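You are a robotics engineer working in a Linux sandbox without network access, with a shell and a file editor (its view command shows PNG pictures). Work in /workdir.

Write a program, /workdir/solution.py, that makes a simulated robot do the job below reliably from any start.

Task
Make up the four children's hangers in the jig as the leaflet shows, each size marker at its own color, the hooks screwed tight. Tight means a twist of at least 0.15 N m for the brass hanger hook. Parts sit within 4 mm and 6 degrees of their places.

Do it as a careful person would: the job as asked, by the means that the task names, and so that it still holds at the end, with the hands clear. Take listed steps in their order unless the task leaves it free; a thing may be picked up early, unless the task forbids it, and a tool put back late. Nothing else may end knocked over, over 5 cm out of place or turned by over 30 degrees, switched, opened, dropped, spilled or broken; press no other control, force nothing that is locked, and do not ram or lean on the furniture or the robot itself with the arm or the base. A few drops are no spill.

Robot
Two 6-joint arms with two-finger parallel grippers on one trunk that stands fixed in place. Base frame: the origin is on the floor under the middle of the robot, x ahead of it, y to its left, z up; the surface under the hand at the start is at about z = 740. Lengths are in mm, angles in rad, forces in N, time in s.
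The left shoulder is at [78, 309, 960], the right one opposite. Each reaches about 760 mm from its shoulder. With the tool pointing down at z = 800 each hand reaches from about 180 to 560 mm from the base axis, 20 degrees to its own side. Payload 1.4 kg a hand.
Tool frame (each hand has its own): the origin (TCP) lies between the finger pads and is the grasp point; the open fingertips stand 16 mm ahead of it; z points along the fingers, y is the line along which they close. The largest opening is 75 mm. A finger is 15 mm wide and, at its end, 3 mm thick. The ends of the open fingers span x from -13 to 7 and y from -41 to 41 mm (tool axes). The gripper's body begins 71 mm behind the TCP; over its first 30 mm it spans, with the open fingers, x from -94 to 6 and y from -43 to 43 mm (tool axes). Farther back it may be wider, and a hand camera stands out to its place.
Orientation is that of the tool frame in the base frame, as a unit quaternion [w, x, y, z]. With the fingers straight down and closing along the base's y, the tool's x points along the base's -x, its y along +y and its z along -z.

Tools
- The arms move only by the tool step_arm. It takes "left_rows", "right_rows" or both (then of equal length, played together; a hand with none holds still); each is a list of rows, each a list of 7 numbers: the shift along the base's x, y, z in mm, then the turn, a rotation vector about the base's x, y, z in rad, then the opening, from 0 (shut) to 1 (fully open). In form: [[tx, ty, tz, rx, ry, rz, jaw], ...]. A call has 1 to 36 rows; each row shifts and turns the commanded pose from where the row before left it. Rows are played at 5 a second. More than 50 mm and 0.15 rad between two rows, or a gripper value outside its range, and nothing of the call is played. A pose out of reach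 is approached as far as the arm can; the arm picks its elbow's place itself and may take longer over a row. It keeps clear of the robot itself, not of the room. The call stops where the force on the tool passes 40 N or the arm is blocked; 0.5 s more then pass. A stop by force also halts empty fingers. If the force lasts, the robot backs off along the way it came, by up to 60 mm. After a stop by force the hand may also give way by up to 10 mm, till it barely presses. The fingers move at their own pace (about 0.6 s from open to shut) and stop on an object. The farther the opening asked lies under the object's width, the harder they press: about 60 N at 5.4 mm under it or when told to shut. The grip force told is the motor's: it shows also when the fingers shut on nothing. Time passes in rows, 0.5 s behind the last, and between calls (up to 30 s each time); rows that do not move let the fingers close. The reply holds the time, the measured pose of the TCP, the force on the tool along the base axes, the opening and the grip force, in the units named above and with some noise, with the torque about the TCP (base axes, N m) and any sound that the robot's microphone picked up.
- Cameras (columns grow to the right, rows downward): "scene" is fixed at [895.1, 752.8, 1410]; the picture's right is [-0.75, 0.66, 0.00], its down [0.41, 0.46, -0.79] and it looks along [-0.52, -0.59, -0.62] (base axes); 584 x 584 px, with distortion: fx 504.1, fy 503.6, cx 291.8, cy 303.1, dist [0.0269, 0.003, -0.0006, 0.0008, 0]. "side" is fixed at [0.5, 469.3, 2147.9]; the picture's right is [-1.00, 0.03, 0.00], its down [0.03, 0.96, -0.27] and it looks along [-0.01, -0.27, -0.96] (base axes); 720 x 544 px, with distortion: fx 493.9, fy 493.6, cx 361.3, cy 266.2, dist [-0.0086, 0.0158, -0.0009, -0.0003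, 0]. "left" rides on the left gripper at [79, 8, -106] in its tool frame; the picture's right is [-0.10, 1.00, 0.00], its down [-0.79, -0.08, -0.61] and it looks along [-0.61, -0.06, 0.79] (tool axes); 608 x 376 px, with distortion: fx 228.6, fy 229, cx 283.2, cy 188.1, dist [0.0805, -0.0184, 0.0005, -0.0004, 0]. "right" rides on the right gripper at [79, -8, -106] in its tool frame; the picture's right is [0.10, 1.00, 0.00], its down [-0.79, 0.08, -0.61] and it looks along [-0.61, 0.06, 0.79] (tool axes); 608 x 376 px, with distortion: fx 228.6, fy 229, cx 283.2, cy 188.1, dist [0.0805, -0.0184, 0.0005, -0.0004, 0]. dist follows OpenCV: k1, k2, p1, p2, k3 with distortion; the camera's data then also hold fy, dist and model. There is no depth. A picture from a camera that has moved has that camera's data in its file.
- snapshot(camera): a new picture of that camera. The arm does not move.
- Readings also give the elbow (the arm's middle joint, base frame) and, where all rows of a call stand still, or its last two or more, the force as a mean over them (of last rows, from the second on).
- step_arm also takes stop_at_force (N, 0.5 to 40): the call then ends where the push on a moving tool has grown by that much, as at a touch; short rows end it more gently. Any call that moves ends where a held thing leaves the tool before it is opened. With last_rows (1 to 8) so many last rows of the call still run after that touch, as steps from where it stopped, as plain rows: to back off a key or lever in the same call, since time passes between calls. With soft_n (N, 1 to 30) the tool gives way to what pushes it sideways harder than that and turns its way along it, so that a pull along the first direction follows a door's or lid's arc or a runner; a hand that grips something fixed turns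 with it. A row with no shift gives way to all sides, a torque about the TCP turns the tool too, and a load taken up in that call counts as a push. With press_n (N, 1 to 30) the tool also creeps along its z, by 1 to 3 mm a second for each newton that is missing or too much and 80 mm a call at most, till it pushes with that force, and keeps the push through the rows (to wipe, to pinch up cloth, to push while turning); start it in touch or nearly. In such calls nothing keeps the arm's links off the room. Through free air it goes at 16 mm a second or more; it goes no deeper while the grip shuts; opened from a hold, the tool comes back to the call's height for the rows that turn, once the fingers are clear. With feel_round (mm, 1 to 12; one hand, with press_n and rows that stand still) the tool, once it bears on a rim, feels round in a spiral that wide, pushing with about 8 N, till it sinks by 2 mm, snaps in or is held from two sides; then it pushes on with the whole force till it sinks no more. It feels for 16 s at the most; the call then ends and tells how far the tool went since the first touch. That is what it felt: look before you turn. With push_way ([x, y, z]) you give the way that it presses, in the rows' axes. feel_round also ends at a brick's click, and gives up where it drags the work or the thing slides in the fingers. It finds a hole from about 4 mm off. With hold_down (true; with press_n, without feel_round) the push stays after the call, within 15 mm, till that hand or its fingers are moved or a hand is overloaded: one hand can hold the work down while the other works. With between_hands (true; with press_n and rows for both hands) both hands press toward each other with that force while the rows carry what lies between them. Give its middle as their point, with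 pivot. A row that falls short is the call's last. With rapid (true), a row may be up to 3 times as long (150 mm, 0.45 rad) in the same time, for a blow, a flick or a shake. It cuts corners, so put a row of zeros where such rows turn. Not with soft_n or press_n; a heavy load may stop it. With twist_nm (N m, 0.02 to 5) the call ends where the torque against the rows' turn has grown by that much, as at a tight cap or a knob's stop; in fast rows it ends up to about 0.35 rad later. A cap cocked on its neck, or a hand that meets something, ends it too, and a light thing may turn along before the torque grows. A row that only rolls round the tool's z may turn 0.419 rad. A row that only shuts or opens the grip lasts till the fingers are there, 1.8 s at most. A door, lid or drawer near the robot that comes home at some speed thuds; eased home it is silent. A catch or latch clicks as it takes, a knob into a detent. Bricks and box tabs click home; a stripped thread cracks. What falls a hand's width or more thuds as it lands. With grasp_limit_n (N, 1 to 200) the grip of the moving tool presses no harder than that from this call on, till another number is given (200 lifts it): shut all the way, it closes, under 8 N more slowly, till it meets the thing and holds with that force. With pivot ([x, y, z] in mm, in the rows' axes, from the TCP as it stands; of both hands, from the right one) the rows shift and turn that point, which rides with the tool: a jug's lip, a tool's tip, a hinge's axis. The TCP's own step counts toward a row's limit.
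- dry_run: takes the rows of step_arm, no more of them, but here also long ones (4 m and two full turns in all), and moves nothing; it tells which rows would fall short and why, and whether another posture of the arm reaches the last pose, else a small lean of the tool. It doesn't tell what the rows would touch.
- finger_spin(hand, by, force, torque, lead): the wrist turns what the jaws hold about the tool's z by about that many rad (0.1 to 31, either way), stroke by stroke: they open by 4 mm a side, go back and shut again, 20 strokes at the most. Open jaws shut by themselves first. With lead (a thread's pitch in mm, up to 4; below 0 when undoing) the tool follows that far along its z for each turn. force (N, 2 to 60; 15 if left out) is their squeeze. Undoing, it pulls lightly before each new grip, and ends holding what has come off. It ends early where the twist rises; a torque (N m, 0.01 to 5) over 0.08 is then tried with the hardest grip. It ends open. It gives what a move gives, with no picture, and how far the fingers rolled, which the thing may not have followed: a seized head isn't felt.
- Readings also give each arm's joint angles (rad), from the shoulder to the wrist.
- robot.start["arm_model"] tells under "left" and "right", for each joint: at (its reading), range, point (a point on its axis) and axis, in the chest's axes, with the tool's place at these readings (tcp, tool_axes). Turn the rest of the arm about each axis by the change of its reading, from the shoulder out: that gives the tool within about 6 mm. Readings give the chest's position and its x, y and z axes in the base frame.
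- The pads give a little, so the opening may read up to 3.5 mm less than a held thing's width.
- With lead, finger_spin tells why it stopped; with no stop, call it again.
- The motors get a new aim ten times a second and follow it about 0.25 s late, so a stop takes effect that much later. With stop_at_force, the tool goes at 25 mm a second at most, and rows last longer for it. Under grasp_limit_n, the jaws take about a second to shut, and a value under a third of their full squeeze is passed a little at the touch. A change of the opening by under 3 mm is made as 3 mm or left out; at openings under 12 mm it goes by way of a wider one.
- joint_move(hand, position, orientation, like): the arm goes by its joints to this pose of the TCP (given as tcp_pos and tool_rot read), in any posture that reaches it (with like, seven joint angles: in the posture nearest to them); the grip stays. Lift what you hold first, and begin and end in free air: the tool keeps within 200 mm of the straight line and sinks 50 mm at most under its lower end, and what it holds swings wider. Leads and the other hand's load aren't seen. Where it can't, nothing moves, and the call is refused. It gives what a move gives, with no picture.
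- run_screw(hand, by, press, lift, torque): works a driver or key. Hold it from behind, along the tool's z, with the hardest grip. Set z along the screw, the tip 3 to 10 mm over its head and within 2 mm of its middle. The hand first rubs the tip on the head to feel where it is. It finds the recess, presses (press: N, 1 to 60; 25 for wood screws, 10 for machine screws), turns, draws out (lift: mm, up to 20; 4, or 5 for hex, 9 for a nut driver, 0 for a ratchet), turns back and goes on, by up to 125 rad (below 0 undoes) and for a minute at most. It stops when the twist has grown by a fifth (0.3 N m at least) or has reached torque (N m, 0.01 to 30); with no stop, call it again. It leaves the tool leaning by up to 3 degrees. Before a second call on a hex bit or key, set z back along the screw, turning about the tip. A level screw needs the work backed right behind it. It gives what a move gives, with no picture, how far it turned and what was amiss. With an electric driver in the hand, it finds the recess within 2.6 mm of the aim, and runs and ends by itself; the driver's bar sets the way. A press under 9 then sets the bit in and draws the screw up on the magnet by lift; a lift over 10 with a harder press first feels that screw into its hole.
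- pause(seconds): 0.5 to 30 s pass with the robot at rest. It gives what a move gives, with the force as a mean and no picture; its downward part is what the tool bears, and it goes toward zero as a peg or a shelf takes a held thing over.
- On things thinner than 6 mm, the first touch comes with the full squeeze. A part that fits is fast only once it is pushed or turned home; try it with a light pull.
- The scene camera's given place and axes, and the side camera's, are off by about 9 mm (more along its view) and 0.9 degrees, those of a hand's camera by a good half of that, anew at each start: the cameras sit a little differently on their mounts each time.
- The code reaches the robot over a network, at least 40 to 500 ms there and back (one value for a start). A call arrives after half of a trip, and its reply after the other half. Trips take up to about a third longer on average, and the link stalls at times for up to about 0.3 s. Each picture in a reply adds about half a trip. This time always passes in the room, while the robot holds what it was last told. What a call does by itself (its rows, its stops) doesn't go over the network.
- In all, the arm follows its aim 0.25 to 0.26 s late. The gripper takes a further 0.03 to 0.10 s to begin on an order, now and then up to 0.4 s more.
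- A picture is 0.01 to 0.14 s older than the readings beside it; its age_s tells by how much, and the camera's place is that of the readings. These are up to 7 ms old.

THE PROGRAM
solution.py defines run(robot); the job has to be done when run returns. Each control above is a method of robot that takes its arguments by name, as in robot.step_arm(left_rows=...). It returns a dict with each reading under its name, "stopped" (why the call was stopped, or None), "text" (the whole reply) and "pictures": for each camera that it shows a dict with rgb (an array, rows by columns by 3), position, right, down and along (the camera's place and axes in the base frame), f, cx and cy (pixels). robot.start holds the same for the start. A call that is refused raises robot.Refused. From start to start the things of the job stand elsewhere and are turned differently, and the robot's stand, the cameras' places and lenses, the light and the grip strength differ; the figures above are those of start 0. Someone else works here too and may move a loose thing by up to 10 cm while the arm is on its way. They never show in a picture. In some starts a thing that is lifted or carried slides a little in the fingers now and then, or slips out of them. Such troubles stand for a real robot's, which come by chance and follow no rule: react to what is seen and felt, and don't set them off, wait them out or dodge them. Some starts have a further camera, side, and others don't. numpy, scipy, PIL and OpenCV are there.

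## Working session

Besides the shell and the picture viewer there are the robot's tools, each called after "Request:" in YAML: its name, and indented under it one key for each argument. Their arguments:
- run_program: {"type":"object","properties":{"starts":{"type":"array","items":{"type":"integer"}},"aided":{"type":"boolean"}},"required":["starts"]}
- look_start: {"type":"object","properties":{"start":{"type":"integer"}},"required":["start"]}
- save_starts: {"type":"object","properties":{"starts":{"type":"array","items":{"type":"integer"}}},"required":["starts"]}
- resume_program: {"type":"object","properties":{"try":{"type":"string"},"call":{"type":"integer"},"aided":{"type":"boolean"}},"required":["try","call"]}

Start 0 reads:
t: 0.0
left_tcp_pos: [276.5, 438.6, 1019.3]
left_tool_rot: [0.0, -0.002, 1.0, 0.005]
left_ft_force: [0.5, 0.2, 0.7]
left_moment: [-0.02, 0.0, 0.0]
left_opening: 75.1
left_grip_force: 0.0
left_joint angles: [-0.483, 0.093, 0.0, 1.573, 1.471, 1.581, -0.48]
left_elbow: [98.8, 321.1, 1222.9]
right_tcp_pos: [301.4, -143.0, 1003.5]
right_tool_rot: [0.0, -0.001, 1.0, 0.003]
right_ft_force: [0.0, -0.1, -0.2]
right_moment: [-0.02, 0.01, -0.01]
right_opening: 75.1
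right_grip_force: 0.2
right_joint angles: [0.501, 0.208, 0.0, 1.503, 1.429, 1.566, 0.499]
right_elbow: [125.1, -263.9, 1218.1]
chest position: [0.1, 0.2, 959.9]
chest axes: [[1.0, 0.0, 0.0], [0.0, 1.0, 0.0], [0.0, 0.0, 1.0]]
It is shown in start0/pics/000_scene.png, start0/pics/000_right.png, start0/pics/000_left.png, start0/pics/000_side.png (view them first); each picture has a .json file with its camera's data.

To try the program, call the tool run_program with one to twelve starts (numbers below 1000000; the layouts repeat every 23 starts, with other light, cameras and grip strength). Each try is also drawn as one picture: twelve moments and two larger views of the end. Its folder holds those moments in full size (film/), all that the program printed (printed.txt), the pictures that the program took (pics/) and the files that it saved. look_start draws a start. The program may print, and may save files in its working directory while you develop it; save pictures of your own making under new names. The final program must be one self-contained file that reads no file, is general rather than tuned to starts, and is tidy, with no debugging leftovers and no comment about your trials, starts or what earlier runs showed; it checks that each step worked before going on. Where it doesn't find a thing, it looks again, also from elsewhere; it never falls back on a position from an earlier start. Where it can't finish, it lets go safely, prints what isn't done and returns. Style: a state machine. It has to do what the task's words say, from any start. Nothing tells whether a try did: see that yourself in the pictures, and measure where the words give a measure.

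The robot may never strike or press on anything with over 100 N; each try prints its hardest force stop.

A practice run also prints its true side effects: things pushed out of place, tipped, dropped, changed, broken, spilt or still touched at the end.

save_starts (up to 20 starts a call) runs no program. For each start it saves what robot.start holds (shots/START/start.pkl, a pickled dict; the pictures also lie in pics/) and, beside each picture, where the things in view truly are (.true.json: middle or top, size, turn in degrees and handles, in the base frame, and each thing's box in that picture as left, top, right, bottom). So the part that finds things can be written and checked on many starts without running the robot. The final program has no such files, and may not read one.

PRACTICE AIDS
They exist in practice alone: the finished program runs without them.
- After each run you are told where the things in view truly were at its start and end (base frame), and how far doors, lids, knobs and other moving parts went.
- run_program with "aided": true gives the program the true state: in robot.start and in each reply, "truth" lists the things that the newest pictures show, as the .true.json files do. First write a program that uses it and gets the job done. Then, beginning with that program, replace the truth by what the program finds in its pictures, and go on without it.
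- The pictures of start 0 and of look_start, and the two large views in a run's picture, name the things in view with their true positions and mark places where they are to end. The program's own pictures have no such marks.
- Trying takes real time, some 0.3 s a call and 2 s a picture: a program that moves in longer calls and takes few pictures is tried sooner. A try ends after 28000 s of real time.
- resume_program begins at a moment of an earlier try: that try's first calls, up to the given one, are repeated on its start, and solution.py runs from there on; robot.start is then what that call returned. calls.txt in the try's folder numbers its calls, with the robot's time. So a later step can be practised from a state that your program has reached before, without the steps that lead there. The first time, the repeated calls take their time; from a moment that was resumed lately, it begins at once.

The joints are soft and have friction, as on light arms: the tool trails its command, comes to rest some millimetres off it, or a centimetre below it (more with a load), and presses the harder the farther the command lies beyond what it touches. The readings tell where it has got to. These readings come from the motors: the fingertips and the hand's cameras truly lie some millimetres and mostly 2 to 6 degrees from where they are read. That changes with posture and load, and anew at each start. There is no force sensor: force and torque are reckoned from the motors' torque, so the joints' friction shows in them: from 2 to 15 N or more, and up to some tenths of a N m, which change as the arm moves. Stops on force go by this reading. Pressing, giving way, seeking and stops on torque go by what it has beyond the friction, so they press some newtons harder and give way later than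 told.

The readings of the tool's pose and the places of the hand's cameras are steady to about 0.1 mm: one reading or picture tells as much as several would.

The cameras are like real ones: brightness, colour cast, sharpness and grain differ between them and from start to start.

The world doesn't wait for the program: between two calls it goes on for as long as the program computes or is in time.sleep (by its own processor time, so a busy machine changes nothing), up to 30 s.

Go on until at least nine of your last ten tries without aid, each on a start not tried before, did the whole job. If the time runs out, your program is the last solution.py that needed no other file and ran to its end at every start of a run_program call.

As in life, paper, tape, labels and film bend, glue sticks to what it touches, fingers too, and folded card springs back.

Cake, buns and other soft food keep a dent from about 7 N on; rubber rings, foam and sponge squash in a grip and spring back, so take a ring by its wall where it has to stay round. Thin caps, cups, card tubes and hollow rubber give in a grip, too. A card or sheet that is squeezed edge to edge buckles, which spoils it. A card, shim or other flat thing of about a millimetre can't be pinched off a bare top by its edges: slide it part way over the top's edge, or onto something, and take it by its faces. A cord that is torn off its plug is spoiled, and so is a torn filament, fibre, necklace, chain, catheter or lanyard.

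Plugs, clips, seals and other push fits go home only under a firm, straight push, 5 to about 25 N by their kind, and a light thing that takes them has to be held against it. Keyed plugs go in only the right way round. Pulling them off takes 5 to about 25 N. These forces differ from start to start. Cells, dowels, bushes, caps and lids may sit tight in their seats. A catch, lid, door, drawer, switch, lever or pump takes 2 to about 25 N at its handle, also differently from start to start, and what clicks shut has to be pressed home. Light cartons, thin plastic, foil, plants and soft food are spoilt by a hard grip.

```bash
cd /workdir && ls -laR . | head -50 && nproc && free -g && python3 -c "import cv2, numpy, scipy; print(cv2.__version__, numpy.__version__, scipy.__version__)"; python3 --version; for f in start0/pics/*.json; do echo $f; cat $f; echo; done
```

```text
.:
total 16
drwxr-xr-x  4 agent agent 4096 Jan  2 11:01 .
drwxr-xr-x 22 root  root  4096 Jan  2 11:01 ..
drwxr-xr-x  2 agent agent 4096 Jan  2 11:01 pics
drwxr-xr-x  3 agent agent 4096 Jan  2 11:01 start0

./pics:
total 8
drwxr-xr-x 2 agent agent 4096 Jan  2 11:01 .
drwxr-xr-x 4 agent agent 4096 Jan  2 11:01 ..

./start0:
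total 12
drwxr-xr-x 3 agent agent 4096 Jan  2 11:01 .
drwxr-xr-x 4 agent agent 4096 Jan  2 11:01 ..
drwxr-xr-x 2 agent agent 4096 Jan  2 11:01 pics

./start0/pics:
total 1580
drwxr-xr-x 2 agent agent   4096 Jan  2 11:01 .
drwxr-xr-x 3 agent agent   4096 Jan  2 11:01 ..
-rw-r--r-- 1 agent agent    275 Jan  1  1970 000_left.json
-rw-r--r-- 1 agent agent 274048 Jan  1  1970 000_left.png
-rw-r--r-- 1 agent agent    275 Jan  1  1970 000_right.json
-rw-r--r-- 1 agent agent 285247 Jan  1  1970 000_right.png
-rw-r--r-- 1 agent agent    272 Jan  1  1970 000_scene.json
-rw-r--r-- 1 agent agent 527565 Jan  1  1970 000_scene.png
-rw-r--r-- 1 agent agent    272 Jan  1  1970 000_side.json
-rw-r--r-- 1 agent agent 500982 Jan  1  1970 000_side.png
2
               total        used        free      shared  buff/cache   available
Mem:               3           0           3           0           0           3
Swap:              0           0           0
4.12.0 2.3.5 1.16.1
Python 3.13.15
start0/pics/000_left.json
{"position": [196.8, 445.4, 1126.5], "right": [0.0916, 0.9957, 0.0108], "down": [0.7881, -0.0791, 0.6105], "along": [0.6088, -0.0473, -0.7919], "f": 228.6, "cx": 283.2, "cy": 188.1, "fy": 229.0, "dist": [0.0805, -0.0184, 0.0005, -0.0004, 0], "model": "radial", "age_s": 0.05}
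start0/pics/000_right.json
{"position": [221.4, -152.2, 1110.8], "right": [-0.1015, 0.9948, 0.0057], "down": [0.7875, 0.0768, 0.6116], "along": [0.608, 0.0665, -0.7911], "f": 228.6, "cx": 283.2, "cy": 188.1, "fy": 229.0, "dist": [0.0805, -0.0184, 0.0005, -0.0004, 0], "model": "radial", "age_s": 0.049}
start0/pics/000_scene.json
{"position": [895.1, 752.8, 1410.0], "right": [-0.7482, 0.6635, 0.0], "down": [0.4109, 0.4633, -0.7852], "along": [-0.521, -0.5874, -0.6193], "f": 504.1, "cx": 291.8, "cy": 303.1, "fy": 503.6, "dist": [0.0269, 0.003, -0.0006, 0.0008, 0], "model": "radial", "age_s": 0.106}
start0/pics/000_side.json
{"position": [0.5, 469.3, 2147.9], "right": [-0.9994, 0.0338, 0.0], "down": [0.0326, 0.9635, -0.2657], "along": [-0.009, -0.2655, -0.9641], "f": 493.9, "cx": 361.3, "cy": 266.2, "fy": 493.6, "dist": [-0.0086, 0.0158, -0.0009, -0.0003, 0], "model": "radial", "age_s": 0.09}
```

View /workdir/start0/pics/000_scene.png

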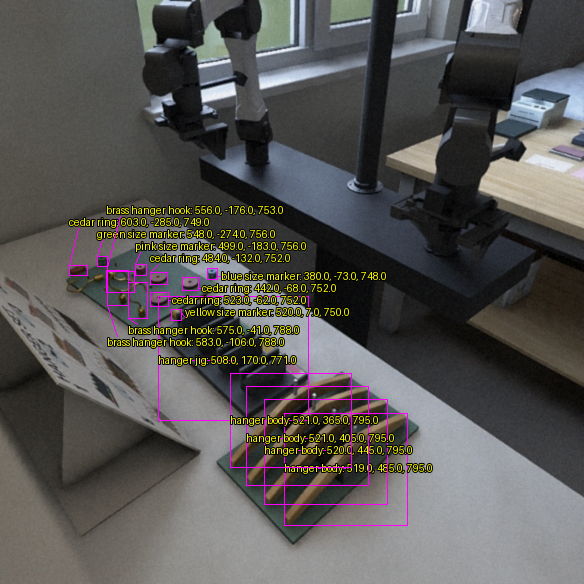

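View /workdir/start0/pics/000_right.png

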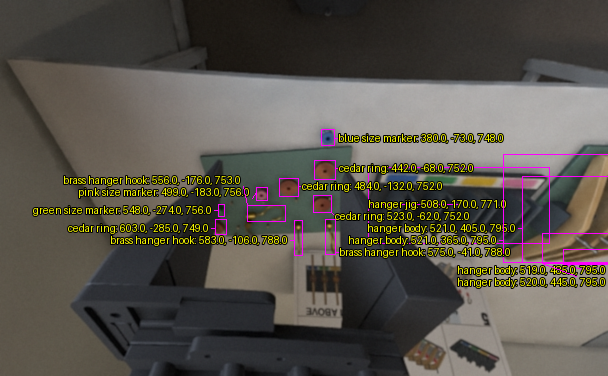

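View /workdir/start0/pics/000_left.png

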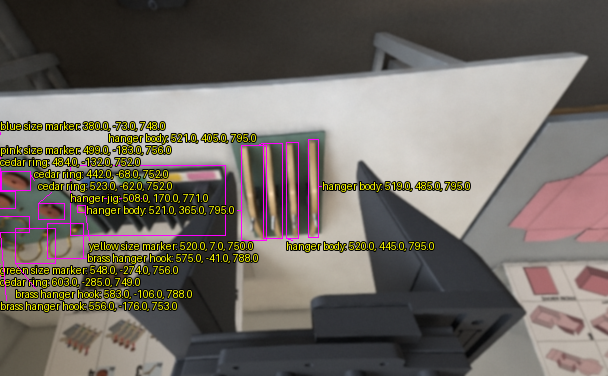

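View /workdir/start0/pics/000_side.png

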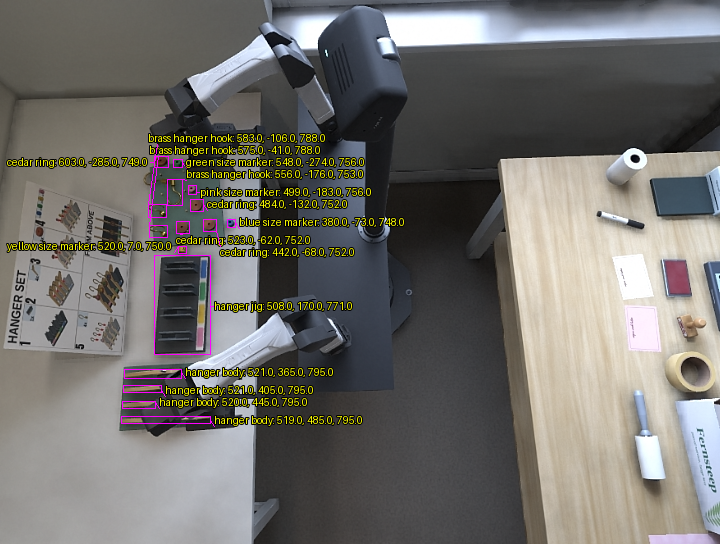

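Request:
save_starts:
  starts: [0,1,2,3,4,5,6,7,8,9,10,11,12,13,14,15,16,17,18,19]

```text
shots/0: start.pkl, pics/000_scene.true.json, pics/000_right.true.json, pics/000_left.true.json, pics/000_side.true.json
shots/1: start.pkl, pics/000_scene.true.json, pics/000_right.true.json, pics/000_left.true.json, pics/000_side.true.json
shots/2: start.pkl, pics/000_scene.true.json, pics/000_right.true.json, pics/000_left.true.json, pics/000_side.true.json
shots/3: start.pkl, pics/000_scene.true.json, pics/000_right.true.json, pics/000_left.true.json, pics/000_side.true.json
shots/4: start.pkl, pics/000_scene.true.json, pics/000_right.true.json, pics/000_left.true.json, pics/000_side.true.json
shots/5: start.pkl, pics/000_scene.true.json, pics/000_right.true.json, pics/000_left.true.json, pics/000_side.true.json
shots/6: start.pkl, pics/000_scene.true.json, pics/000_right.true.json, pics/000_left.true.json, pics/000_side.true.json
shots/7: start.pkl, pics/000_scene.true.json, pics/000_right.true.json, pics/000_left.true.json, pics/000_side.true.json
shots/8: start.pkl, pics/000_scene.true.json, pics/000_right.true.json, pics/000_left.true.json, pics/000_side.true.json
shots/9: start.pkl, pics/000_scene.true.json, pics/000_right.true.json, pics/000_left.true.json, pics/000_side.true.json
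shots/10: start.pkl, pics/000_scene.true.json, pics/000_right.true.json, pics/000_left.true.json, pics/000_side.true.json
shots/11: start.pkl, pics/000_scene.true.json, pics/000_right.true.json, pics/000_left.true.json, pics/000_side.true.json
shots/12: start.pkl, pics/000_scene.true.json, pics/000_right.true.json, pics/000_left.true.json, pics/000_side.true.json
shots/13: start.pkl, pics/000_scene.true.json, pics/000_right.true.json, pics/000_left.true.json, pics/000_side.true.json
shots/14: start.pkl, pics/000_scene.true.json, pics/000_right.true.json, pics/000_left.true.json, pics/000_side.true.json
shots/15: start.pkl, pics/000_scene.true.json, pics/000_right.true.json, pics/000_left.true.json, pics/000_side.true.json
shots/16: start.pkl, pics/000_scene.true.json, pics/000_right.true.json, pics/000_left.true.json, pics/000_side.true.json
shots/17: start.pkl, pics/000_scene.true.json, pics/000_right.true.json, pics/000_left.true.json, pics/000_side.true.json
shots/18: start.pkl, pics/000_scene.true.json, pics/000_right.true.json, pics/000_left.true.json, pics/000_side.true.json
shots/19: start.pkl, pics/000_scene.true.json, pics/000_right.true.json, pics/000_left.true.json, pics/000_side.true.json
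```

```bash
cd /workdir && ls -R shots/0 && cat shots/0/pics/000_scene.true.json && python3 -c "
import pickle
d=pickle.load(open('shots/0/start.pkl','rb'))
for k,v in d.items():
    if k=='pictures':
        for c,p in v.items():
            print(c,{a:(b if a!='rgb' else b.shape) for a,b in p.items()})
    else: print(k,repr(v))
"
```

```text
shots/0:
pics
start.pkl

shots/0/pics:
000_left.json
000_left.png
000_left.true.json
000_right.json
000_right.png
000_right.true.json
000_scene.json
000_scene.png
000_scene.true.json
000_side.json
000_side.png
000_side.true.json
{"time_s": 0.0, "things": [{"name": "hanger jig", "centre": [508.0, 170.0, 771.0], "size": [280.0, 140.0, 62.0], "yaw": -90.0, "tilt": 0, "foot_top_z": [740.0, 802.0], "box": [158, 296, 308, 420]}, {"name": "hanger body", "centre": [519.0, 485.0, 795.0], "size": [260.0, 11.0, 94.0], "yaw": 1.0, "tilt": 0, "foot_top_z": [748.0, 842.0], "box": [284, 413, 407, 525]}, {"name": "cedar ring", "centre": [484.0, -132.0, 752.0], "size": [36.0, 34.0, 9.0], "yaw": -72.0, "tilt": 0, "foot_top_z": [748.0, 757.0], "box": [150, 272, 167, 284]}, {"name": "pink size marker", "centre": [499.0, -183.0, 756.0], "size": [21.0, 21.0, 16.0], "yaw": -113.0, "tilt": 0, "foot_top_z": [748.0, 764.0], "box": [135, 264, 146, 275]}, {"name": "hanger body", "centre": [520.0, 445.0, 795.0], "size": [260.0, 11.0, 94.0], "yaw": 1.0, "tilt": 0, "foot_top_z": [748.0, 842.0], "box": [264, 399, 387, 504]}, {"name": "cedar ring", "centre": [523.0, -62.0, 752.0], "size": [36.0, 34.0, 9.0], "yaw": -166.0, "tilt": 0, "foot_top_z": [748.0, 757.0], "box": [150, 292, 168, 306]}, {"name": "yellow size marker", "centre": [520.0, 7.0, 750.0], "size": [21.0, 21.0, 16.0], "yaw": -175.0, "tilt": 90, "foot_top_z": [736.0, 763.0], "box": [171, 309, 181, 320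]}, {"name": "hanger body", "centre": [521.0, 405.0, 795.0], "size": [260.0, 11.0, 94.0], "yaw": 1.0, "tilt": 0, "foot_top_z": [748.0, 842.0], "box": [246, 386, 368, 485]}, {"name": "cedar ring", "centre": [442.0, -68.0, 752.0], "size": [36.0, 34.0, 9.0], "yaw": 45.0, "tilt": 0, "foot_top_z": [748.0, 757.0], "box": [182, 277, 198, 290]}, {"name": "green size marker", "centre": [548.0, -274.0, 756.0], "size": [21.0, 21.0, 16.0], "yaw": 159.0, "tilt": 0, "foot_top_z": [748.0, 764.0], "box": [97, 256, 107, 266]}, {"name": "hanger body", "centre": [521.0, 365.0, 795.0], "size": [260.0, 11.0, 94.0], "yaw": 1.0, "tilt": 0, "foot_top_z": [748.0, 842.0], "box": [230, 373, 351, 467]}, {"name": "cedar ring", "centre": [603.0, -285.0, 749.0], "size": [36.0, 34.0, 9.0], "yaw": -7.0, "tilt": 16, "foot_top_z": [739.0, 759.0], "box": [69, 265, 87, 275]}, {"name": "blue size marker", "centre": [380.0, -73.0, 748.0], "size": [21.0, 21.0, 16.0], "yaw": 124.0, "tilt": 0, "foot_top_z": [740.0, 756.0], "box": [207, 268, 217, 279]}, {"name": "brass hanger hook", "centre": [575.0, -41.0, 788.0], "size": [43.0, 14.0, 80.0], "yaw": 7.0, "tilt": 0, "foot_top_z": [748.0, 828.0], "box": [128, 282, 147, 318]}, {"name": "brass hanger hook", "centre": [583.0, -106.0, 788.0], "size": [43.0, 14.0, 80.0], "yaw": 7.0, "tilt": 0, "foot_top_z": [748.0, 828.0], "box": [107, 270, 128, 305]}, {"name": "brass hanger hook", "centre": [556.0, -176.0, 753.0], "size": [43.0, 14.0, 80.0], "yaw": -174.0, "tilt": 95, "foot_top_z": [743.0, 763.0], "box": [106, 271, 134, 292]}]}stopped None
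text 't: 0.0\nleft_tcp_pos: [276.5, 438.6, 1019.3]\nleft_tool_rot: [0.0, -0.002, 1.0, 0.005]\nleft_ft_force: [0.5, 0.2, 0.7]\nleft_moment: [-0.02, 0.0, 0.0]\nleft_opening: 75.1\nleft_grip_force: 0.0\nleft_joint angles: [-0.483, 0.093, 0.0, 1.573, 1.471, 1.581, -0.48]\nleft_elbow: [98.8, 321.1, 1222.9]\nright_tcp_pos: [301.4, -143.0, 1003.5]\nright_tool_rot: [0.0, -0.001, 1.0, 0.003]\nright_ft_force: [0.0, -0.1, -0.2]\nright_moment: [-0.02, 0.01, -0.01]\nright_opening: 75.1\nright_grip_force: 0.2\nright_joint angles: [0.501, 0.208, 0.0, 1.503, 1.429, 1.566, 0.499]\nright_elbow: [125.1, -263.9, 1218.1]\nchest position: [0.1, 0.2, 959.9]\nchest axes: [[1.0, 0.0, 0.0], [0.0, 1.0, 0.0], [0.0, 0.0, 1.0]]'
t 0.0
left_tcp_pos [276.5, 438.6, 1019.3]
left_tool_rot [0.0, -0.002, 1.0, 0.005]
left_ft_force [0.5, 0.2, 0.7]
left_moment [-0.02, 0.0, 0.0]
left_opening 75.1
left_grip_force 0.0
left_joint angles [-0.483, 0.093, 0.0, 1.573, 1.471, 1.581, -0.48]
left_elbow [98.8, 321.1, 1222.9]
right_tcp_pos [301.4, -143.0, 1003.5]
right_tool_rot [0.0, -0.001, 1.0, 0.003]
right_ft_force [0.0, -0.1, -0.2]
right_moment [-0.02, 0.01, -0.01]
right_opening 75.1
right_grip_force 0.2
right_joint angles [0.501, 0.208, 0.0, 1.503, 1.429, 1.566, 0.499]
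right_elbow [125.1, -263.9, 1218.1]
chest position [0.1, 0.2, 959.9]
chest axes [[1.0, 0.0, 0.0], [0.0, 1.0, 0.0], [0.0, 0.0, 1.0]]
scene {'position': array([ 895.1,  752.8, 1410. ]), 'right': array([-0.7482,  0.6635,  0.    ]), 'down': array([ 0.4109,  0.4633, -0.7852]), 'along': array([-0.521 , -0.5874, -0.6193]), 'f': 504.1, 'cx': 291.8, 'cy': 303.1, 'fy': 503.6, 'dist': array([ 0.0269,  0.003 , -0.0006,  0.0008,  0.    ]), 'model': 'radial', 'age_s': 0.106, 'rgb': (584, 584, 3)}
right {'position': array([ 221.4, -152.2, 1110.8]), 'right': array([-0.1015,  0.9948,  0.0057]), 'down': array([0.7875, 0.0768, 0.6116]), 'along': array([ 0.608 ,  0.0665, -0.7911]), 'f': 228.6, 'cx': 283.2, 'cy': 188.1, 'fy': 229.0, 'dist': array([ 0.0805, -0.0184,  0.0005, -0.0004,  0.    ]), 'model': 'radial', 'age_s': 0.049, 'rgb': (376, 608, 3)}
left {'position': array([ 196.8,  445.4, 1126.5]), 'right': array([0.0916, 0.9957, 0.0108]), 'down': array([ 0.7881, -0.0791,  0.6105]), 'along': array([ 0.6088, -0.0473, -0.7919]), 'f': 228.6, 'cx': 283.2, 'cy': 188.1, 'fy': 229.0, 'dist': array([ 0.0805, -0.0184,  0.0005, -0.0004,  0.    ]), 'model': 'radial', 'age_s': 0.05, 'rgb': (376, 608, 3)}
side {'position': array([5.0000e-01, 4.6930e+02, 2.1479e+03]), 'right': array([-0.9994,  0.0338,  0.    ]), 'down': array([ 0.0326,  0.9635, -0.2657]), 'along': array([-0.009 , -0.2655, -0.9641]), 'f': 493.9, 'cx': 361.3, 'cy': 266.2, 'fy': 493.6, 'dist': array([-0.0086,  0.0158, -0.0009, -0.0003,  0.    ]), 'model': 'radial', 'age_s': 0.09, 'rgb': (544, 720, 3)}
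arm_model {'left': {'at': [-0.48398, 0.09268, 0.0, 1.57307, 1.47114, 1.58057, -0.48066], 'range': [[-2.58309, 3.01942], [-1.53589, 2.05949], [0.0, 0.0], [0.03491, 3.05433], [-1.53589, 1.53589], [0.03491, 3.10669], [-2.05949, 2.05949]], 'point': [[60.0, 300.0, -40.9], [77.7, 309.3, 0.0], [77.7, 309.3, 0.0], [99.3, 320.6, 262.9], [320.2, 436.8, 299.4], [355.5, 455.4, 225.6], [320.5, 437.4, 190.1]], 'axis': [[0.0, 0.0, -1.0], [-0.4653, 0.8851, 0.0], [0.0, 0.0, 0.0], [-0.4653, 0.8851, 0.0], [-0.4653, 0.8851, 0.0], [0.8851, 0.4653, 0.0047], [0.0003, -0.0108, 0.9999]], 'slides': [False, False, False, False, False, False, False], 'tcp': [276.5, 438.6, 59.1], 'tool_axes': [[-1.0, -0.0034, 0.0003], [-0.0034, 0.9999, 0.0108], [-0.0003, 0.0108, -0.9999]]}, 'right': {'at': [0.50021, 0.20769, 0.0, 1.50203, 1.42995, 1.56573, 0.49899], 'range': [[-2.58309, 3.01942], [-1.53589, 2.05949], [0.0, 0.0], [0.03491, 3.05433], [-1.53589, 1.53589], [0.03491, 3.10669], [-2.05949, 2.05949]], 'point': [[60.0, -300.0, -40.9], [77.5, -290.4, 0.0], [77.5, -290.4, 0.0], [125.3, -264.3, 258.3], [345.5, -143.9, 283.8], [380.3, -124.9, 209.9], [345.6, -143.7, 174.5]], 'axis': [[0.0, 0.0, 1.0], [-0.4797, 0.8774, 0.0], [0.0, 0.0, 0.0], [-0.4797, 0.8774, 0.0], [-0.4797, 0.8774, 0.0], [-0.8774, -0.4797, -0.0021], [-0.0006, 0.0055, -1.0]], 'slides': [False, False, False, False, False, False, False], 'tcp': [301.5, -143.0, 43.6], 'tool_axes': [[-1.0, -0.0014, 0.0006], [-0.0014, 1.0, 0.0055], [-0.0006, 0.0055, -1.0]]}}
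```

Request:
save_starts:
  starts: [20,21,22]

```text
shots/20: start.pkl, pics/000_scene.true.json, pics/000_right.true.json, pics/000_left.true.json, pics/000_side.true.json
shots/21: start.pkl, pics/000_scene.true.json, pics/000_right.true.json, pics/000_left.true.json, pics/000_side.true.json
shots/22: start.pkl, pics/000_scene.true.json, pics/000_right.true.json, pics/000_left.true.json, pics/000_side.true.json
```

```bash
cd /workdir && mkdir -p tmp && python3 -c "
import pickle, cv2, numpy as np
for s in [0]:
    d=pickle.load(open(f'shots/{s}/start.pkl','rb'))
    im=d['pictures']['side']['rgb'][:,:,::-1]
    c=im[140:440,0:260]
    c=cv2.resize(c,None,fx=4,fy=4,interpolation=cv2.INTER_CUBIC)
    cv2.imwrite('tmp/a.png',cv2.rotate(c,cv2.ROTATE_90_CLOCKWISE))
    im=d['pictures']['scene']['rgb'][:,:,::-1]
    c=im[230:560,40:440]
    c=cv2.resize(c,None,fx=3,fy=3,interpolation=cv2.INTER_CUBIC)
    cv2.imwrite('tmp/b.png',c)
"
python3 -c "
import json,glob
for s in range(23):
    print('== start',s, [p.split('_')[-1].split('.')[0] for p in glob.glob(f'shots/{s}/pics/*.png')])
    th={}
    for f in glob.glob(f'shots/{s}/pics/*.true.json'):
        for t in json.load(open(f))['things']:
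            th[(t['name'],tuple(t['centre']))]=t
    for k in sorted(th):
        t=th[k]; print('  ',t['name'],t['centre'],t['yaw'],t['tilt'],t['foot_top_z'], t['size'] if 'jig' in t['name'] else '')
" > tmp/layouts.txt; head -150 tmp/layouts.txt
```

```text
== start 0 ['scene', 'left', 'right', 'side']
   blue size marker [380.0, -73.0, 748.0] 124.0 0 [740.0, 756.0] 
   brass hanger hook [556.0, -176.0, 753.0] -174.0 95 [743.0, 763.0] 
   brass hanger hook [575.0, -41.0, 788.0] 7.0 0 [748.0, 828.0] 
   brass hanger hook [583.0, -106.0, 788.0] 7.0 0 [748.0, 828.0] 
   cedar ring [442.0, -68.0, 752.0] 45.0 0 [748.0, 757.0] 
   cedar ring [484.0, -132.0, 752.0] -72.0 0 [748.0, 757.0] 
   cedar ring [523.0, -62.0, 752.0] -166.0 0 [748.0, 757.0] 
   cedar ring [603.0, -285.0, 749.0] -7.0 16 [739.0, 759.0] 
   green size marker [548.0, -274.0, 756.0] 159.0 0 [748.0, 764.0] 
   hanger body [519.0, 485.0, 795.0] 1.0 0 [748.0, 842.0] 
   hanger body [520.0, 445.0, 795.0] 1.0 0 [748.0, 842.0] 
   hanger body [521.0, 365.0, 795.0] 1.0 0 [748.0, 842.0] 
   hanger body [521.0, 405.0, 795.0] 1.0 0 [748.0, 842.0] 
   hanger jig [508.0, 170.0, 771.0] -90.0 0 [740.0, 802.0] [280.0, 140.0, 62.0]
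   pink size marker [499.0, -183.0, 756.0] -113.0 0 [748.0, 764.0] 
   yellow size marker [520.0, 7.0, 750.0] -175.0 90 [736.0, 763.0] 
== start 1 ['scene', 'left', 'right', 'side']
   blue size marker [506.0, -141.0, 756.0] 16.0 0 [748.0, 764.0] 
   brass hanger hook [544.0, -205.0, 753.0] 91.0 95 [743.0, 763.0] 
   brass hanger hook [630.0, -58.0, 749.0] -69.0 87 [740.0, 758.0] 
   brass hanger hook [759.0, -62.0, 745.0] 70.0 95 [735.0, 755.0] 
   cedar ring [384.0, -185.0, 750.0] -158.0 18 [738.0, 761.0] 
   cedar ring [390.0, -18.0, 752.0] 176.0 25 [740.0, 764.0] 
   cedar ring [518.0, -59.0, 752.0] 42.0 0 [748.0, 757.0] 
   cedar ring [547.0, -282.0, 752.0] -24.0 27 [737.0, 766.0] 
   green size marker [505.0, -230.0, 756.0] 99.0 0 [748.0, 764.0] 
   hanger body [470.0, 513.0, 795.0] 8.0 0 [748.0, 842.0] 
   hanger body [476.0, 474.0, 795.0] 8.0 0 [748.0, 842.0] 
   hanger body [482.0, 434.0, 795.0] 8.0 0 [748.0, 842.0] 
   hanger body [488.0, 394.0, 795.0] 8.0 0 [748.0, 842.0] 
   hanger jig [485.0, 210.0, 771.0] -12.0 0 [740.0, 802.0] [280.0, 140.0, 62.0]
   pink size marker [491.0, -189.0, 756.0] -36.0 0 [748.0, 764.0] 
   yellow size marker [510.0, 0.0, 752.0] -166.0 31 [738.0, 766.0] 
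== start 2 ['scene', 'left', 'right', 'side']
   blue size marker [395.0, -160.0, 756.0] 44.0 0 [748.0, 764.0] 
   brass hanger hook [518.0, -228.0, 788.0] 0.0 0 [748.0, 828.0] 
   brass hanger hook [557.0, -55.0, 750.0] 152.0 102 [734.0, 766.0] 
   brass hanger hook [572.0, -140.0, 745.0] 168.0 95 [735.0, 755.0] 
   cedar ring [329.0, -194.0, 749.0] -99.0 15 [739.0, 758.0] 
   cedar ring [344.0, -81.0, 752.0] 164.0 0 [748.0, 757.0] 
   cedar ring [485.0, -270.0, 752.0] -78.0 0 [748.0, 757.0] 
   cedar ring [499.0, -46.0, 749.0] 36.0 15 [738.0, 760.0] 
   green size marker [423.0, -267.0, 756.0] 64.0 0 [748.0, 764.0] 
   hanger body [421.0, 342.0, 795.0] -3.0 0 [748.0, 842.0] 
   hanger body [423.0, 382.0, 795.0] -3.0 0 [748.0, 842.0] 
   hanger body [426.0, 422.0, 795.0] -3.0 0 [748.0, 842.0] 
   hanger body [428.0, 462.0, 795.0] -3.0 0 [748.0, 842.0] 
   hanger jig [462.0, 193.0, 771.0] -9.0 0 [740.0, 802.0] [280.0, 140.0, 62.0]
   pink size marker [485.0, -191.0, 756.0] 101.0 0 [748.0, 764.0] 
   yellow size marker [475.0, -114.0, 756.0] 124.0 0 [748.0, 764.0] 
== start 3 ['scene', 'left', 'right', 'side']
   blue size marker [525.0, -39.0, 756.0] 99.0 0 [748.0, 764.0] 
   brass hanger hook [587.0, -48.0, 752.0] 54.0 97 [739.0, 766.0] 
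   brass hanger hook [591.0, 12.0, 751.0] 145.0 101 [732.0, 769.0] 
   brass hanger hook [607.0, -132.0, 750.0] 101.0 102 [734.0, 766.0] 
   cedar ring [381.0, -129.0, 749.0] -149.0 16 [738.0, 760.0] 
   cedar ring [387.0, -221.0, 751.0] -111.0 21 [738.0, 763.0] 
   cedar ring [476.0, -126.0, 752.0] 34.0 0 [748.0, 757.0] 
   cedar ring [544.0, -243.0, 749.0] 180.0 16 [740.0, 758.0] 
   green size marker [466.0, -215.0, 756.0] -146.0 0 [748.0, 764.0] 
   hanger body [473.0, 467.0, 795.0] -1.0 0 [748.0, 842.0] 
   hanger body [473.0, 507.0, 795.0] -1.0 0 [748.0, 842.0] 
   hanger body [474.0, 547.0, 795.0] -1.0 0 [748.0, 842.0] 
   hanger body [475.0, 587.0, 795.0] -1.0 0 [748.0, 842.0] 
   hanger jig [479.0, 205.0, 771.0] -92.0 0 [740.0, 802.0] [280.0, 140.0, 62.0]
   pink size marker [529.0, -180.0, 756.0] -38.0 0 [748.0, 764.0] 
   yellow size marker [449.0, 8.0, 756.0] -102.0 0 [748.0, 764.0] 
== start 4 ['scene', 'left', 'right', 'side']
   blue size marker [457.0, -131.0, 756.0] -44.0 0 [748.0, 764.0] 
   brass hanger hook [588.0, -220.0, 753.0] -99.0 95 [743.0, 763.0] 
   brass hanger hook [617.0, -155.0, 751.0] 38.0 100 [732.0, 769.0] 
   brass hanger hook [638.0, -46.0, 748.0] -139.0 88 [733.0, 763.0] 
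   cedar ring [401.0, -127.0, 750.0] -59.0 19 [738.0, 762.0] 
   cedar ring [442.0, -249.0, 752.0] 88.0 0 [748.0, 757.0] 
   cedar ring [468.0, -24.0, 752.0] 57.0 0 [748.0, 757.0] 
   cedar ring [559.0, -166.0, 752.0] 13.0 0 [748.0, 757.0] 
   green size marker [499.0, -280.0, 756.0] 150.0 0 [748.0, 764.0] 
   hanger body [518.0, 403.0, 795.0] -1.0 0 [748.0, 842.0] 
   hanger body [519.0, 443.0, 795.0] -1.0 0 [748.0, 842.0] 
   hanger body [520.0, 483.0, 795.0] -1.0 0 [748.0, 842.0] 
   hanger body [520.0, 523.0, 795.0] -1.0 0 [748.0, 842.0] 
   hanger jig [549.0, 104.0, 771.0] 4.0 0 [740.0, 802.0] [280.0, 140.0, 62.0]
   pink size marker [423.0, -179.0, 756.0] 23.0 0 [748.0, 764.0] 
   yellow size marker [517.0, -53.0, 756.0] -92.0 0 [748.0, 764.0] 
== start 5 ['scene', 'left', 'right', 'side']
   blue size marker [423.0, -169.0, 756.0] 17.0 0 [748.0, 764.0] 
   brass hanger hook [518.0, -228.0, 788.0] 0.0 0 [748.0, 828.0] 
   brass hanger hook [555.0, -158.0, 750.0] -117.0 86 [739.0, 760.0] 
   brass hanger hook [574.0, -48.0, 745.0] 14.0 95 [735.0, 755.0] 
   cedar ring [329.0, -61.0, 749.0] 16.0 15 [739.0, 759.0] 
   cedar ring [331.0, -213.0, 749.0] -91.0 17 [740.0, 758.0] 
   cedar ring [340.0, -135.0, 752.0] -133.0 25 [737.0, 766.0] 
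   cedar ring [357.0, -332.0, 752.0] -11.0 27 [739.0, 765.0] 
   green size marker [446.0, -268.0, 756.0] 72.0 0 [748.0, 764.0] 
   hanger body [476.0, 360.0, 795.0] -6.0 0 [748.0, 842.0] 
   hanger body [480.0, 399.0, 795.0] -6.0 0 [748.0, 842.0] 
   hanger body [484.0, 439.0, 795.0] -6.0 0 [748.0, 842.0] 
   hanger body [488.0, 479.0, 795.0] -6.0 0 [748.0, 842.0] 
   hanger jig [417.0, 151.0, 771.0] 149.0 0 [740.0, 802.0] [280.0, 140.0, 62.0]
   pink size marker [387.0, -222.0, 756.0] 158.0 0 [748.0, 764.0] 
   yellow size marker [423.0, -75.0, 756.0] -174.0 0 [748.0, 764.0] 
== start 6 ['scene', 'left', 'right', 'side']
   blue size marker [505.0, -31.0, 756.0] 137.0 0 [748.0, 764.0] 
   brass hanger hook [547.0, -128.0, 753.0] -58.0 95 [743.0, 763.0] 
   brass hanger hook [617.0, 56.0, 745.0] -150.0 95 [735.0, 755.0] 
   brass hanger hook [677.0, -36.0, 745.0] 176.0 95 [735.0, 755.0] 
   cedar ring [379.0, -145.0, 749.0] 100.0 15 [739.0, 758.0] 
   cedar ring [387.0, -33.0, 751.0] -155.0 21 [738.0, 763.0] 
   cedar ring [428.0, 44.0, 751.0] 30.0 23 [737.0, 765.0] 
   cedar ring [450.0, -117.0, 752.0] 57.0 0 [748.0, 757.0] 
   green size marker [496.0, -174.0, 756.0] 32.0 0 [748.0, 764.0] 
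   hanger body [529.0, 552.0, 795.0] 10.0 0 [748.0, 842.0] 
   hanger body [537.0, 513.0, 795.0] 10.0 0 [748.0, 842.0] 
   hanger body [544.0, 474.0, 795.0] 10.0 0 [748.0, 842.0] 
   hanger body [551.0, 434.0, 795.0] 10.0 0 [748.0, 842.0] 
   hanger jig [508.0, 220.0, 771.0] -90.0 0 [740.0, 802.0] [280.0, 140.0, 62.0]
   pink size marker [498.0, -128.0, 756.0] -90.0 0 [748.0, 764.0] 
   yellow size marker [524.0, 39.0, 756.0] 35.0 0 [748.0, 764.0] 
== start 7 ['scene', 'left', 'right', 'side']
   blue size marker [472.0, -17.0, 756.0] 169.0 0 [748.0, 764.0] 
   brass hanger hook [571.0, -95.0, 753.0] -175.0 95 [743.0, 763.0] 
   brass hanger hook [581.0, -24.0, 752.0] 89.0 96 [741.0, 764.0] 
   brass hanger hook [740.0, -17.0, 745.0] -154.0 95 [735.0, 755.0] 
   cedar ring [379.0, -33.0, 749.0] -174.0 15 [740.0, 758.0] 
   cedar ring [389.0, -144.0, 751.0] 102.0 23 [739.0, 764.0] 
   cedar ring [428.0, 63.0, 752.0] -31.0 0 [748.0, 757.0] 
   cedar ring [461.0, -69.0, 752.0] 12.0 0 [748.0, 757.0] 
   green size marker [498.0, -144.0, 756.0] -90.0 0 [748.0, 764.0] 
   hanger body [506.0, 504.0, 795.0] -7.0 0 [748.0, 842.0] 
   hanger body [511.0, 543.0, 795.0] -7.0 0 [748.0, 842.0] 
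   hanger body [516.0, 583.0, 795.0] -7.0 0 [748.0, 842.0] 
   hanger body [520.0, 623.0, 795.0] -7.0 0 [748.0, 842.0] 
   hanger jig [536.0, 284.0, 771.0] -122.0 0 [740.0, 802.0] [280.0, 140.0, 62.0]
   pink size marker [517.0, -92.0, 756.0] 44.0 0 [748.0, 764.0] 
   yellow size marker [506.0, 77.0, 756.0] 7.0 0 [748.0, 764.0] 
== start 8 ['scene', 'left', 'right', 'side']
   blue size marker [434.0, -64.0, 756.0] -81.0 0 [748.0, 764.0] 
   brass hanger hook [481.0, -101.0, 753.0] 98.0 95 [743.0, 763.0] 
   brass hanger hook [520.0, -33.0, 750.0] -63.0 90 [743.0, 757.0] 
   brass hanger hook [627.0, 19.0, 745.0] 172.0 95 [735.0, 755.0] 
   cedar ring [336.0, -26.0, 752.0] 25.0 0 [748.0, 757.0] 
   cedar ring [358.0, -129.0, 752.0] -177.0 0 [748.0, 757.0] 
   cedar ring [366.0, -74.0, 752.0] 99.0 0 [748.0, 757.0] 
   cedar ring [395.0, -234.0, 752.0] 40.0 0 [748.0, 757.0] 
   green size marker [479.0, -248.0, 750.0] 16.0 90 [736.0, 763.0] 
   hanger body [502.0, 524.0, 795.0] 5.0 0 [748.0, 842.0] 
   hanger body [506.0, 484.0, 795.0] 5.0 0 [748.0, 842.0] 
   hanger body [509.0, 444.0, 795.0] 5.0 0 [748.0, 842.0] 
   hanger body [513.0, 404.0, 795.0] 5.0 0 [748.0, 842.0] 
```

View /workdir/tmp/a.png

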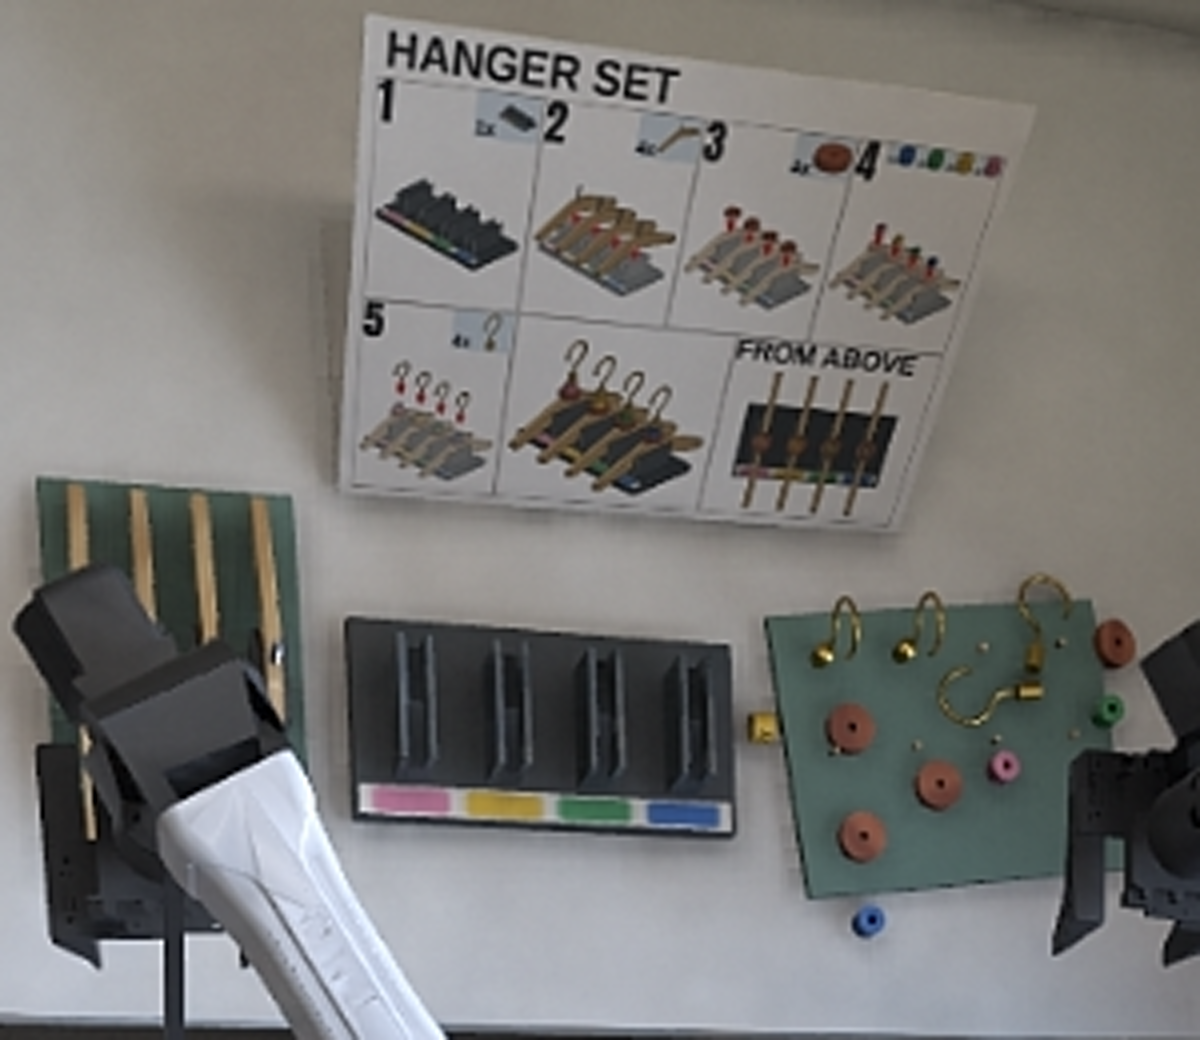

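View /workdir/tmp/b.png

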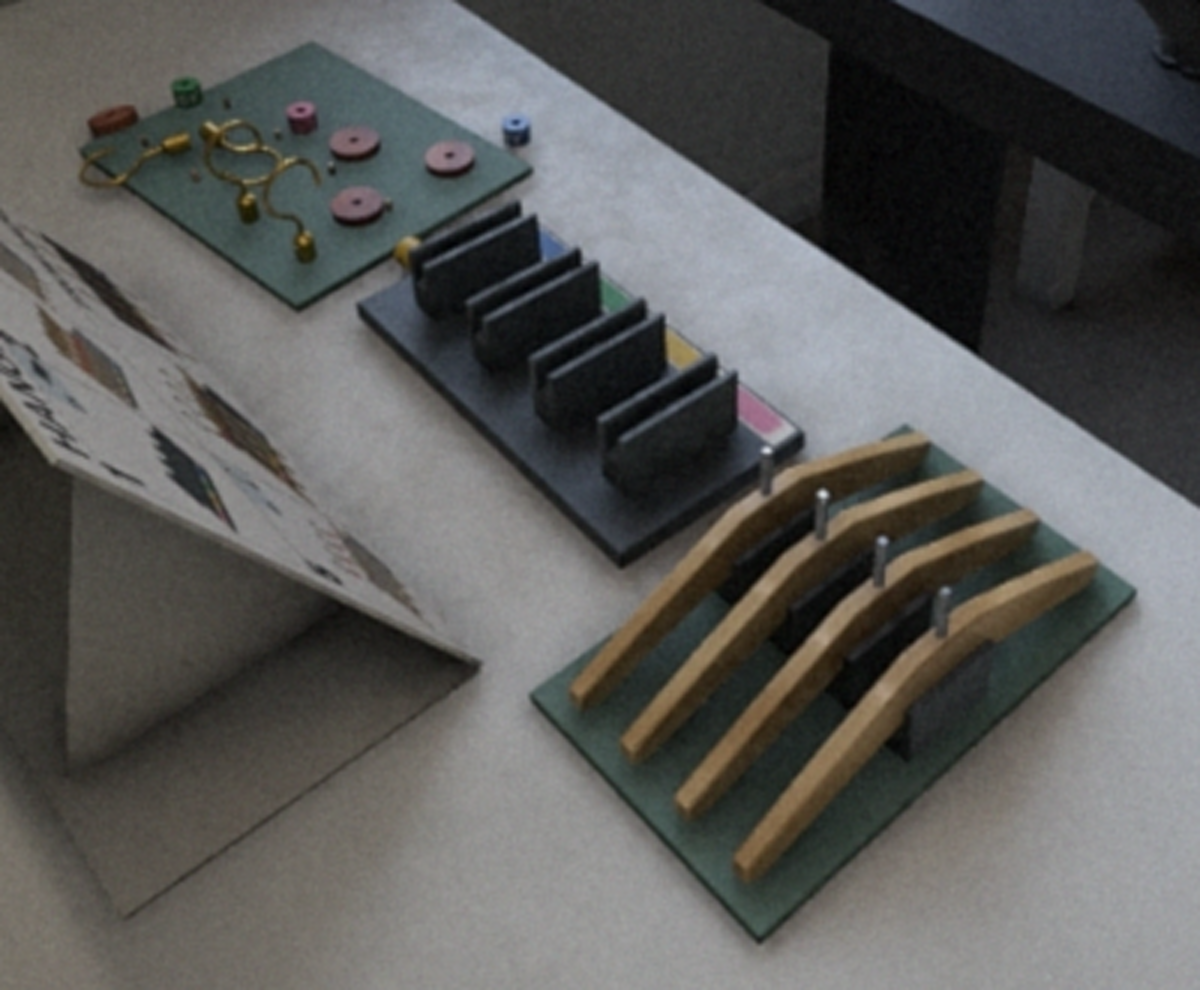

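```bash
cd /workdir && cat > lib0.py <<'EOF'
import pickle, cv2, numpy as np, json, glob
def load(s): return pickle.load(open(f'/workdir/shots/{s}/start.pkl','rb'))
def truth(s):
    th={}
    for f in glob.glob(f'/workdir/shots/{s}/pics/*.true.json'):
        for t in json.load(open(f))['things']:
            th[(t['name'],tuple(t['centre']))]=t
    return [th[k] for k in sorted(th)]
def proj(p,P):
    P=np.asarray(P,float)
    d=P-np.array(p['position'])
    z=d@np.array(p['along']); x=d@np.array(p['right'])/z; y=d@np.array(p['down'])/z
    k1,k2,p1,p2,k3=p['dist']; r2=x*x+y*y
    k=1+k1*r2+k2*r2*r2+k3*r2**3
    xd=x*k+2*p1*x*y+p2*(r2+2*x*x); yd=y*k+p1*(r2+2*y*y)+2*p2*x*y
    return np.stack([p['f']*xd+p['cx'],p['fy']*yd+p['cy']],-1)
def top(p,z=748,x0=250,x1=850,y0=-450,y1=750,s=1.0):
    xs=np.arange(x1,x0,-1/s); ys=np.arange(y1,y0,-1/s)
    X,Y=np.meshgrid(xs,ys,indexing='ij')
    uv=proj(p,np.stack([X,Y,np.full_like(X,z)],-1)).astype(np.float32)
    return cv2.remap(p['rgb'],uv[...,0],uv[...,1],cv2.INTER_CUBIC)[:,:,::-1].copy()
EOF
python3 -c "
from lib0 import *
ims=[]
for s in range(23):
    d=load(s)
    print(s,list(d['pictures']), d['left_tcp_pos'], d['right_tcp_pos'], d['chest position'], np.round(d['pictures']['scene']['position']), np.round(d['pictures']['side']['position']) if 'side' in d['pictures'] else None, d['pictures']['scene']['rgb'].shape,d['pictures']['left']['rgb'].shape,d['pictures']['left']['f'])
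    im=top(d['pictures']['side'],s=0.8)
    cv2.putText(im,str(s),(10,30),0,1,(0,0,255),2)
    ims.append(im)
ims.append(ims[0]*0)
for k in range(4):
    a=ims[6*k:6*k+6]
    cv2.imwrite(f'tmp/m{k}.png',np.vstack([np.hstack(a[i:i+2]) for i in (0,2,4)]))
"
```

```text
0 ['scene', 'right', 'left', 'side'] [276.5, 438.6, 1019.3] [301.4, -143.0, 1003.5] [0.1, 0.2, 959.9] [ 895.  753. 1410.] [   0.  469. 2148.] (584, 584, 3) (376, 608, 3) 228.6
1 ['scene', 'right', 'left', 'side'] [264.2, 70.7, 995.3] [298.0, -151.5, 1014.7] [0.1, 0.1, 960.0] [-215. 1301. 1455.] [ 381.  220. 2169.] (584, 584, 3) (376, 608, 3) 228.6
2 ['scene', 'right', 'left', 'side'] [284.9, 423.6, 968.3] [337.2, -206.4, 970.4] [-0.1, -0.0, 959.8] [ 810.   34. 1820.] [-232.  510. 2109.] (584, 584, 3) (376, 608, 3) 228.6
3 ['scene', 'right', 'left', 'side'] [267.2, 454.7, 969.0] [301.9, -142.9, 970.6] [-0.1, 0.0, 959.9] [ 844. 1418. 1502.] [-170.  588. 2168.] (584, 584, 3) (376, 608, 3) 228.6
4 ['scene', 'right', 'left', 'side'] [287.5, 425.3, 969.1] [346.9, -190.0, 970.3] [-0.0, -0.1, 959.9] [-513. 1560. 1530.] [  84.  511. 2133.] (584, 584, 3) (376, 608, 3) 228.6
5 ['scene', 'right', 'left', 'side'] [290.8, 416.0, 969.3] [221.0, -499.5, 994.4] [0.1, -0.1, 960.0] [ -95. -207. 2214.] [  14.  387. 2166.] (584, 584, 3) (376, 608, 3) 228.6
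6 ['scene', 'right', 'left', 'side'] [260.3, 464.3, 968.7] [312.2, -118.2, 969.7] [0.1, -0.2, 960.0] [ 821.  780. 1612.] [  77.  604. 2115.] (584, 584, 3) (376, 608, 3) 228.6
7 ['scene', 'right', 'left', 'side'] [247.0, 477.2, 994.0] [308.9, -126.1, 998.3] [-0.1, -0.0, 959.8] [ 693.  660. 1923.] [  79.  638. 2165.] (584, 584, 3) (376, 608, 3) 228.6
8 ['scene', 'right', 'left', 'side'] [264.4, 460.3, 969.3] [302.1, -141.3, 970.6] [-0.1, -0.1, 959.9] [ 862.  681. 1540.] [  89.  340. 2164.] (584, 584, 3) (376, 608, 3) 228.6
9 ['scene', 'right', 'left', 'side'] [282.6, 428.4, 968.0] [296.0, -154.6, 970.6] [-0.0, 0.0, 959.9] [ 694. 1027. 1431.] [   5.  549. 2155.] (584, 584, 3) (376, 608, 3) 228.6
10 ['scene', 'right', 'left', 'side'] [262.8, 460.7, 969.2] [306.1, -132.9, 970.5] [0.0, -0.0, 960.1] [ 807.  751. 1666.] [-125.  335. 2218.] (584, 584, 3) (376, 608, 3) 228.6
11 ['scene', 'right', 'left', 'side'] [285.5, 429.5, 971.5] [232.7, -490.8, 969.6] [0.1, 0.2, 960.1] [-124. 1249. 1194.] [-206. -295. 2184.] (584, 584, 3) (376, 608, 3) 228.6
12 ['scene', 'right', 'left', 'side'] [346.6, 186.1, 970.6] [263.2, -74.8, 994.7] [0.0, -0.1, 959.9] [ 797.  153. 1842.] [ 121.  569. 2144.] (584, 584, 3) (376, 608, 3) 228.6
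13 ['scene', 'right', 'left', 'side'] [297.8, 149.0, 970.3] [312.2, -117.6, 970.8] [0.1, -0.0, 959.9] [ 625.  458. 1934.] [  52.   93. 2191.] (584, 584, 3) (376, 608, 3) 228.6
14 ['scene', 'right', 'left', 'side'] [247.4, 477.1, 968.2] [315.2, -111.4, 969.7] [-0.3, -0.0, 960.0] [ 641. -296. 1776.] [   4.  482. 2144.] (584, 584, 3) (376, 608, 3) 228.6
15 ['scene', 'right', 'left', 'side'] [320.7, 92.6, 970.6] [308.0, -128.3, 970.5] [0.0, 0.0, 960.1] [ 708.  201. 1877.] [-316.  423. 2137.] (584, 584, 3) (376, 608, 3) 228.6
16 ['scene', 'right', 'left', 'side'] [263.8, 69.3, 970.4] [344.3, -193.5, 970.5] [-0.0, -0.2, 959.9] [-332. 1242. 1351.] [  72.  400. 2156.] (584, 584, 3) (376, 608, 3) 228.6
17 ['scene', 'right', 'left', 'side'] [265.0, 454.3, 1021.5] [291.9, -161.8, 1002.8] [0.1, -0.2, 959.9] [ 802. -327. 1681.] [  67.  516. 2170.] (584, 584, 3) (376, 608, 3) 228.6
18 ['scene', 'right', 'left', 'side'] [283.7, 176.1, 1031.0] [318.8, -102.2, 970.3] [-0.1, -0.0, 960.0] [-123. 1454. 1158.] [-268.  293. 2186.] (584, 584, 3) (376, 608, 3) 228.6
19 ['scene', 'right', 'left', 'side'] [263.4, 460.8, 970.9] [299.7, -147.0, 970.3] [0.0, 0.1, 960.0] [ 686. 1298. 1776.] [  52.  527. 2134.] (584, 584, 3) (376, 608, 3) 228.6
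20 ['scene', 'right', 'left', 'side'] [312.2, 117.7, 991.0] [313.1, -118.9, 970.7] [0.1, -0.0, 960.0] [ -29. 1326. 1338.] [-289.  308. 2155.] (584, 584, 3) (376, 608, 3) 228.6
21 ['scene', 'right', 'left', 'side'] [253.0, 470.5, 969.3] [303.9, -139.0, 970.2] [-0.0, 0.1, 959.9] [ 634. 1165. 1157.] [-215.  406. 2182.] (584, 584, 3) (376, 608, 3) 228.6
22 ['scene', 'right', 'left', 'side'] [327.0, 220.4, 996.3] [264.4, -68.8, 970.5] [-0.2, -0.1, 959.9] [  87. 1374. 1422.] [  93.  347. 2176.] (584, 584, 3) (376, 608, 3) 228.6
```

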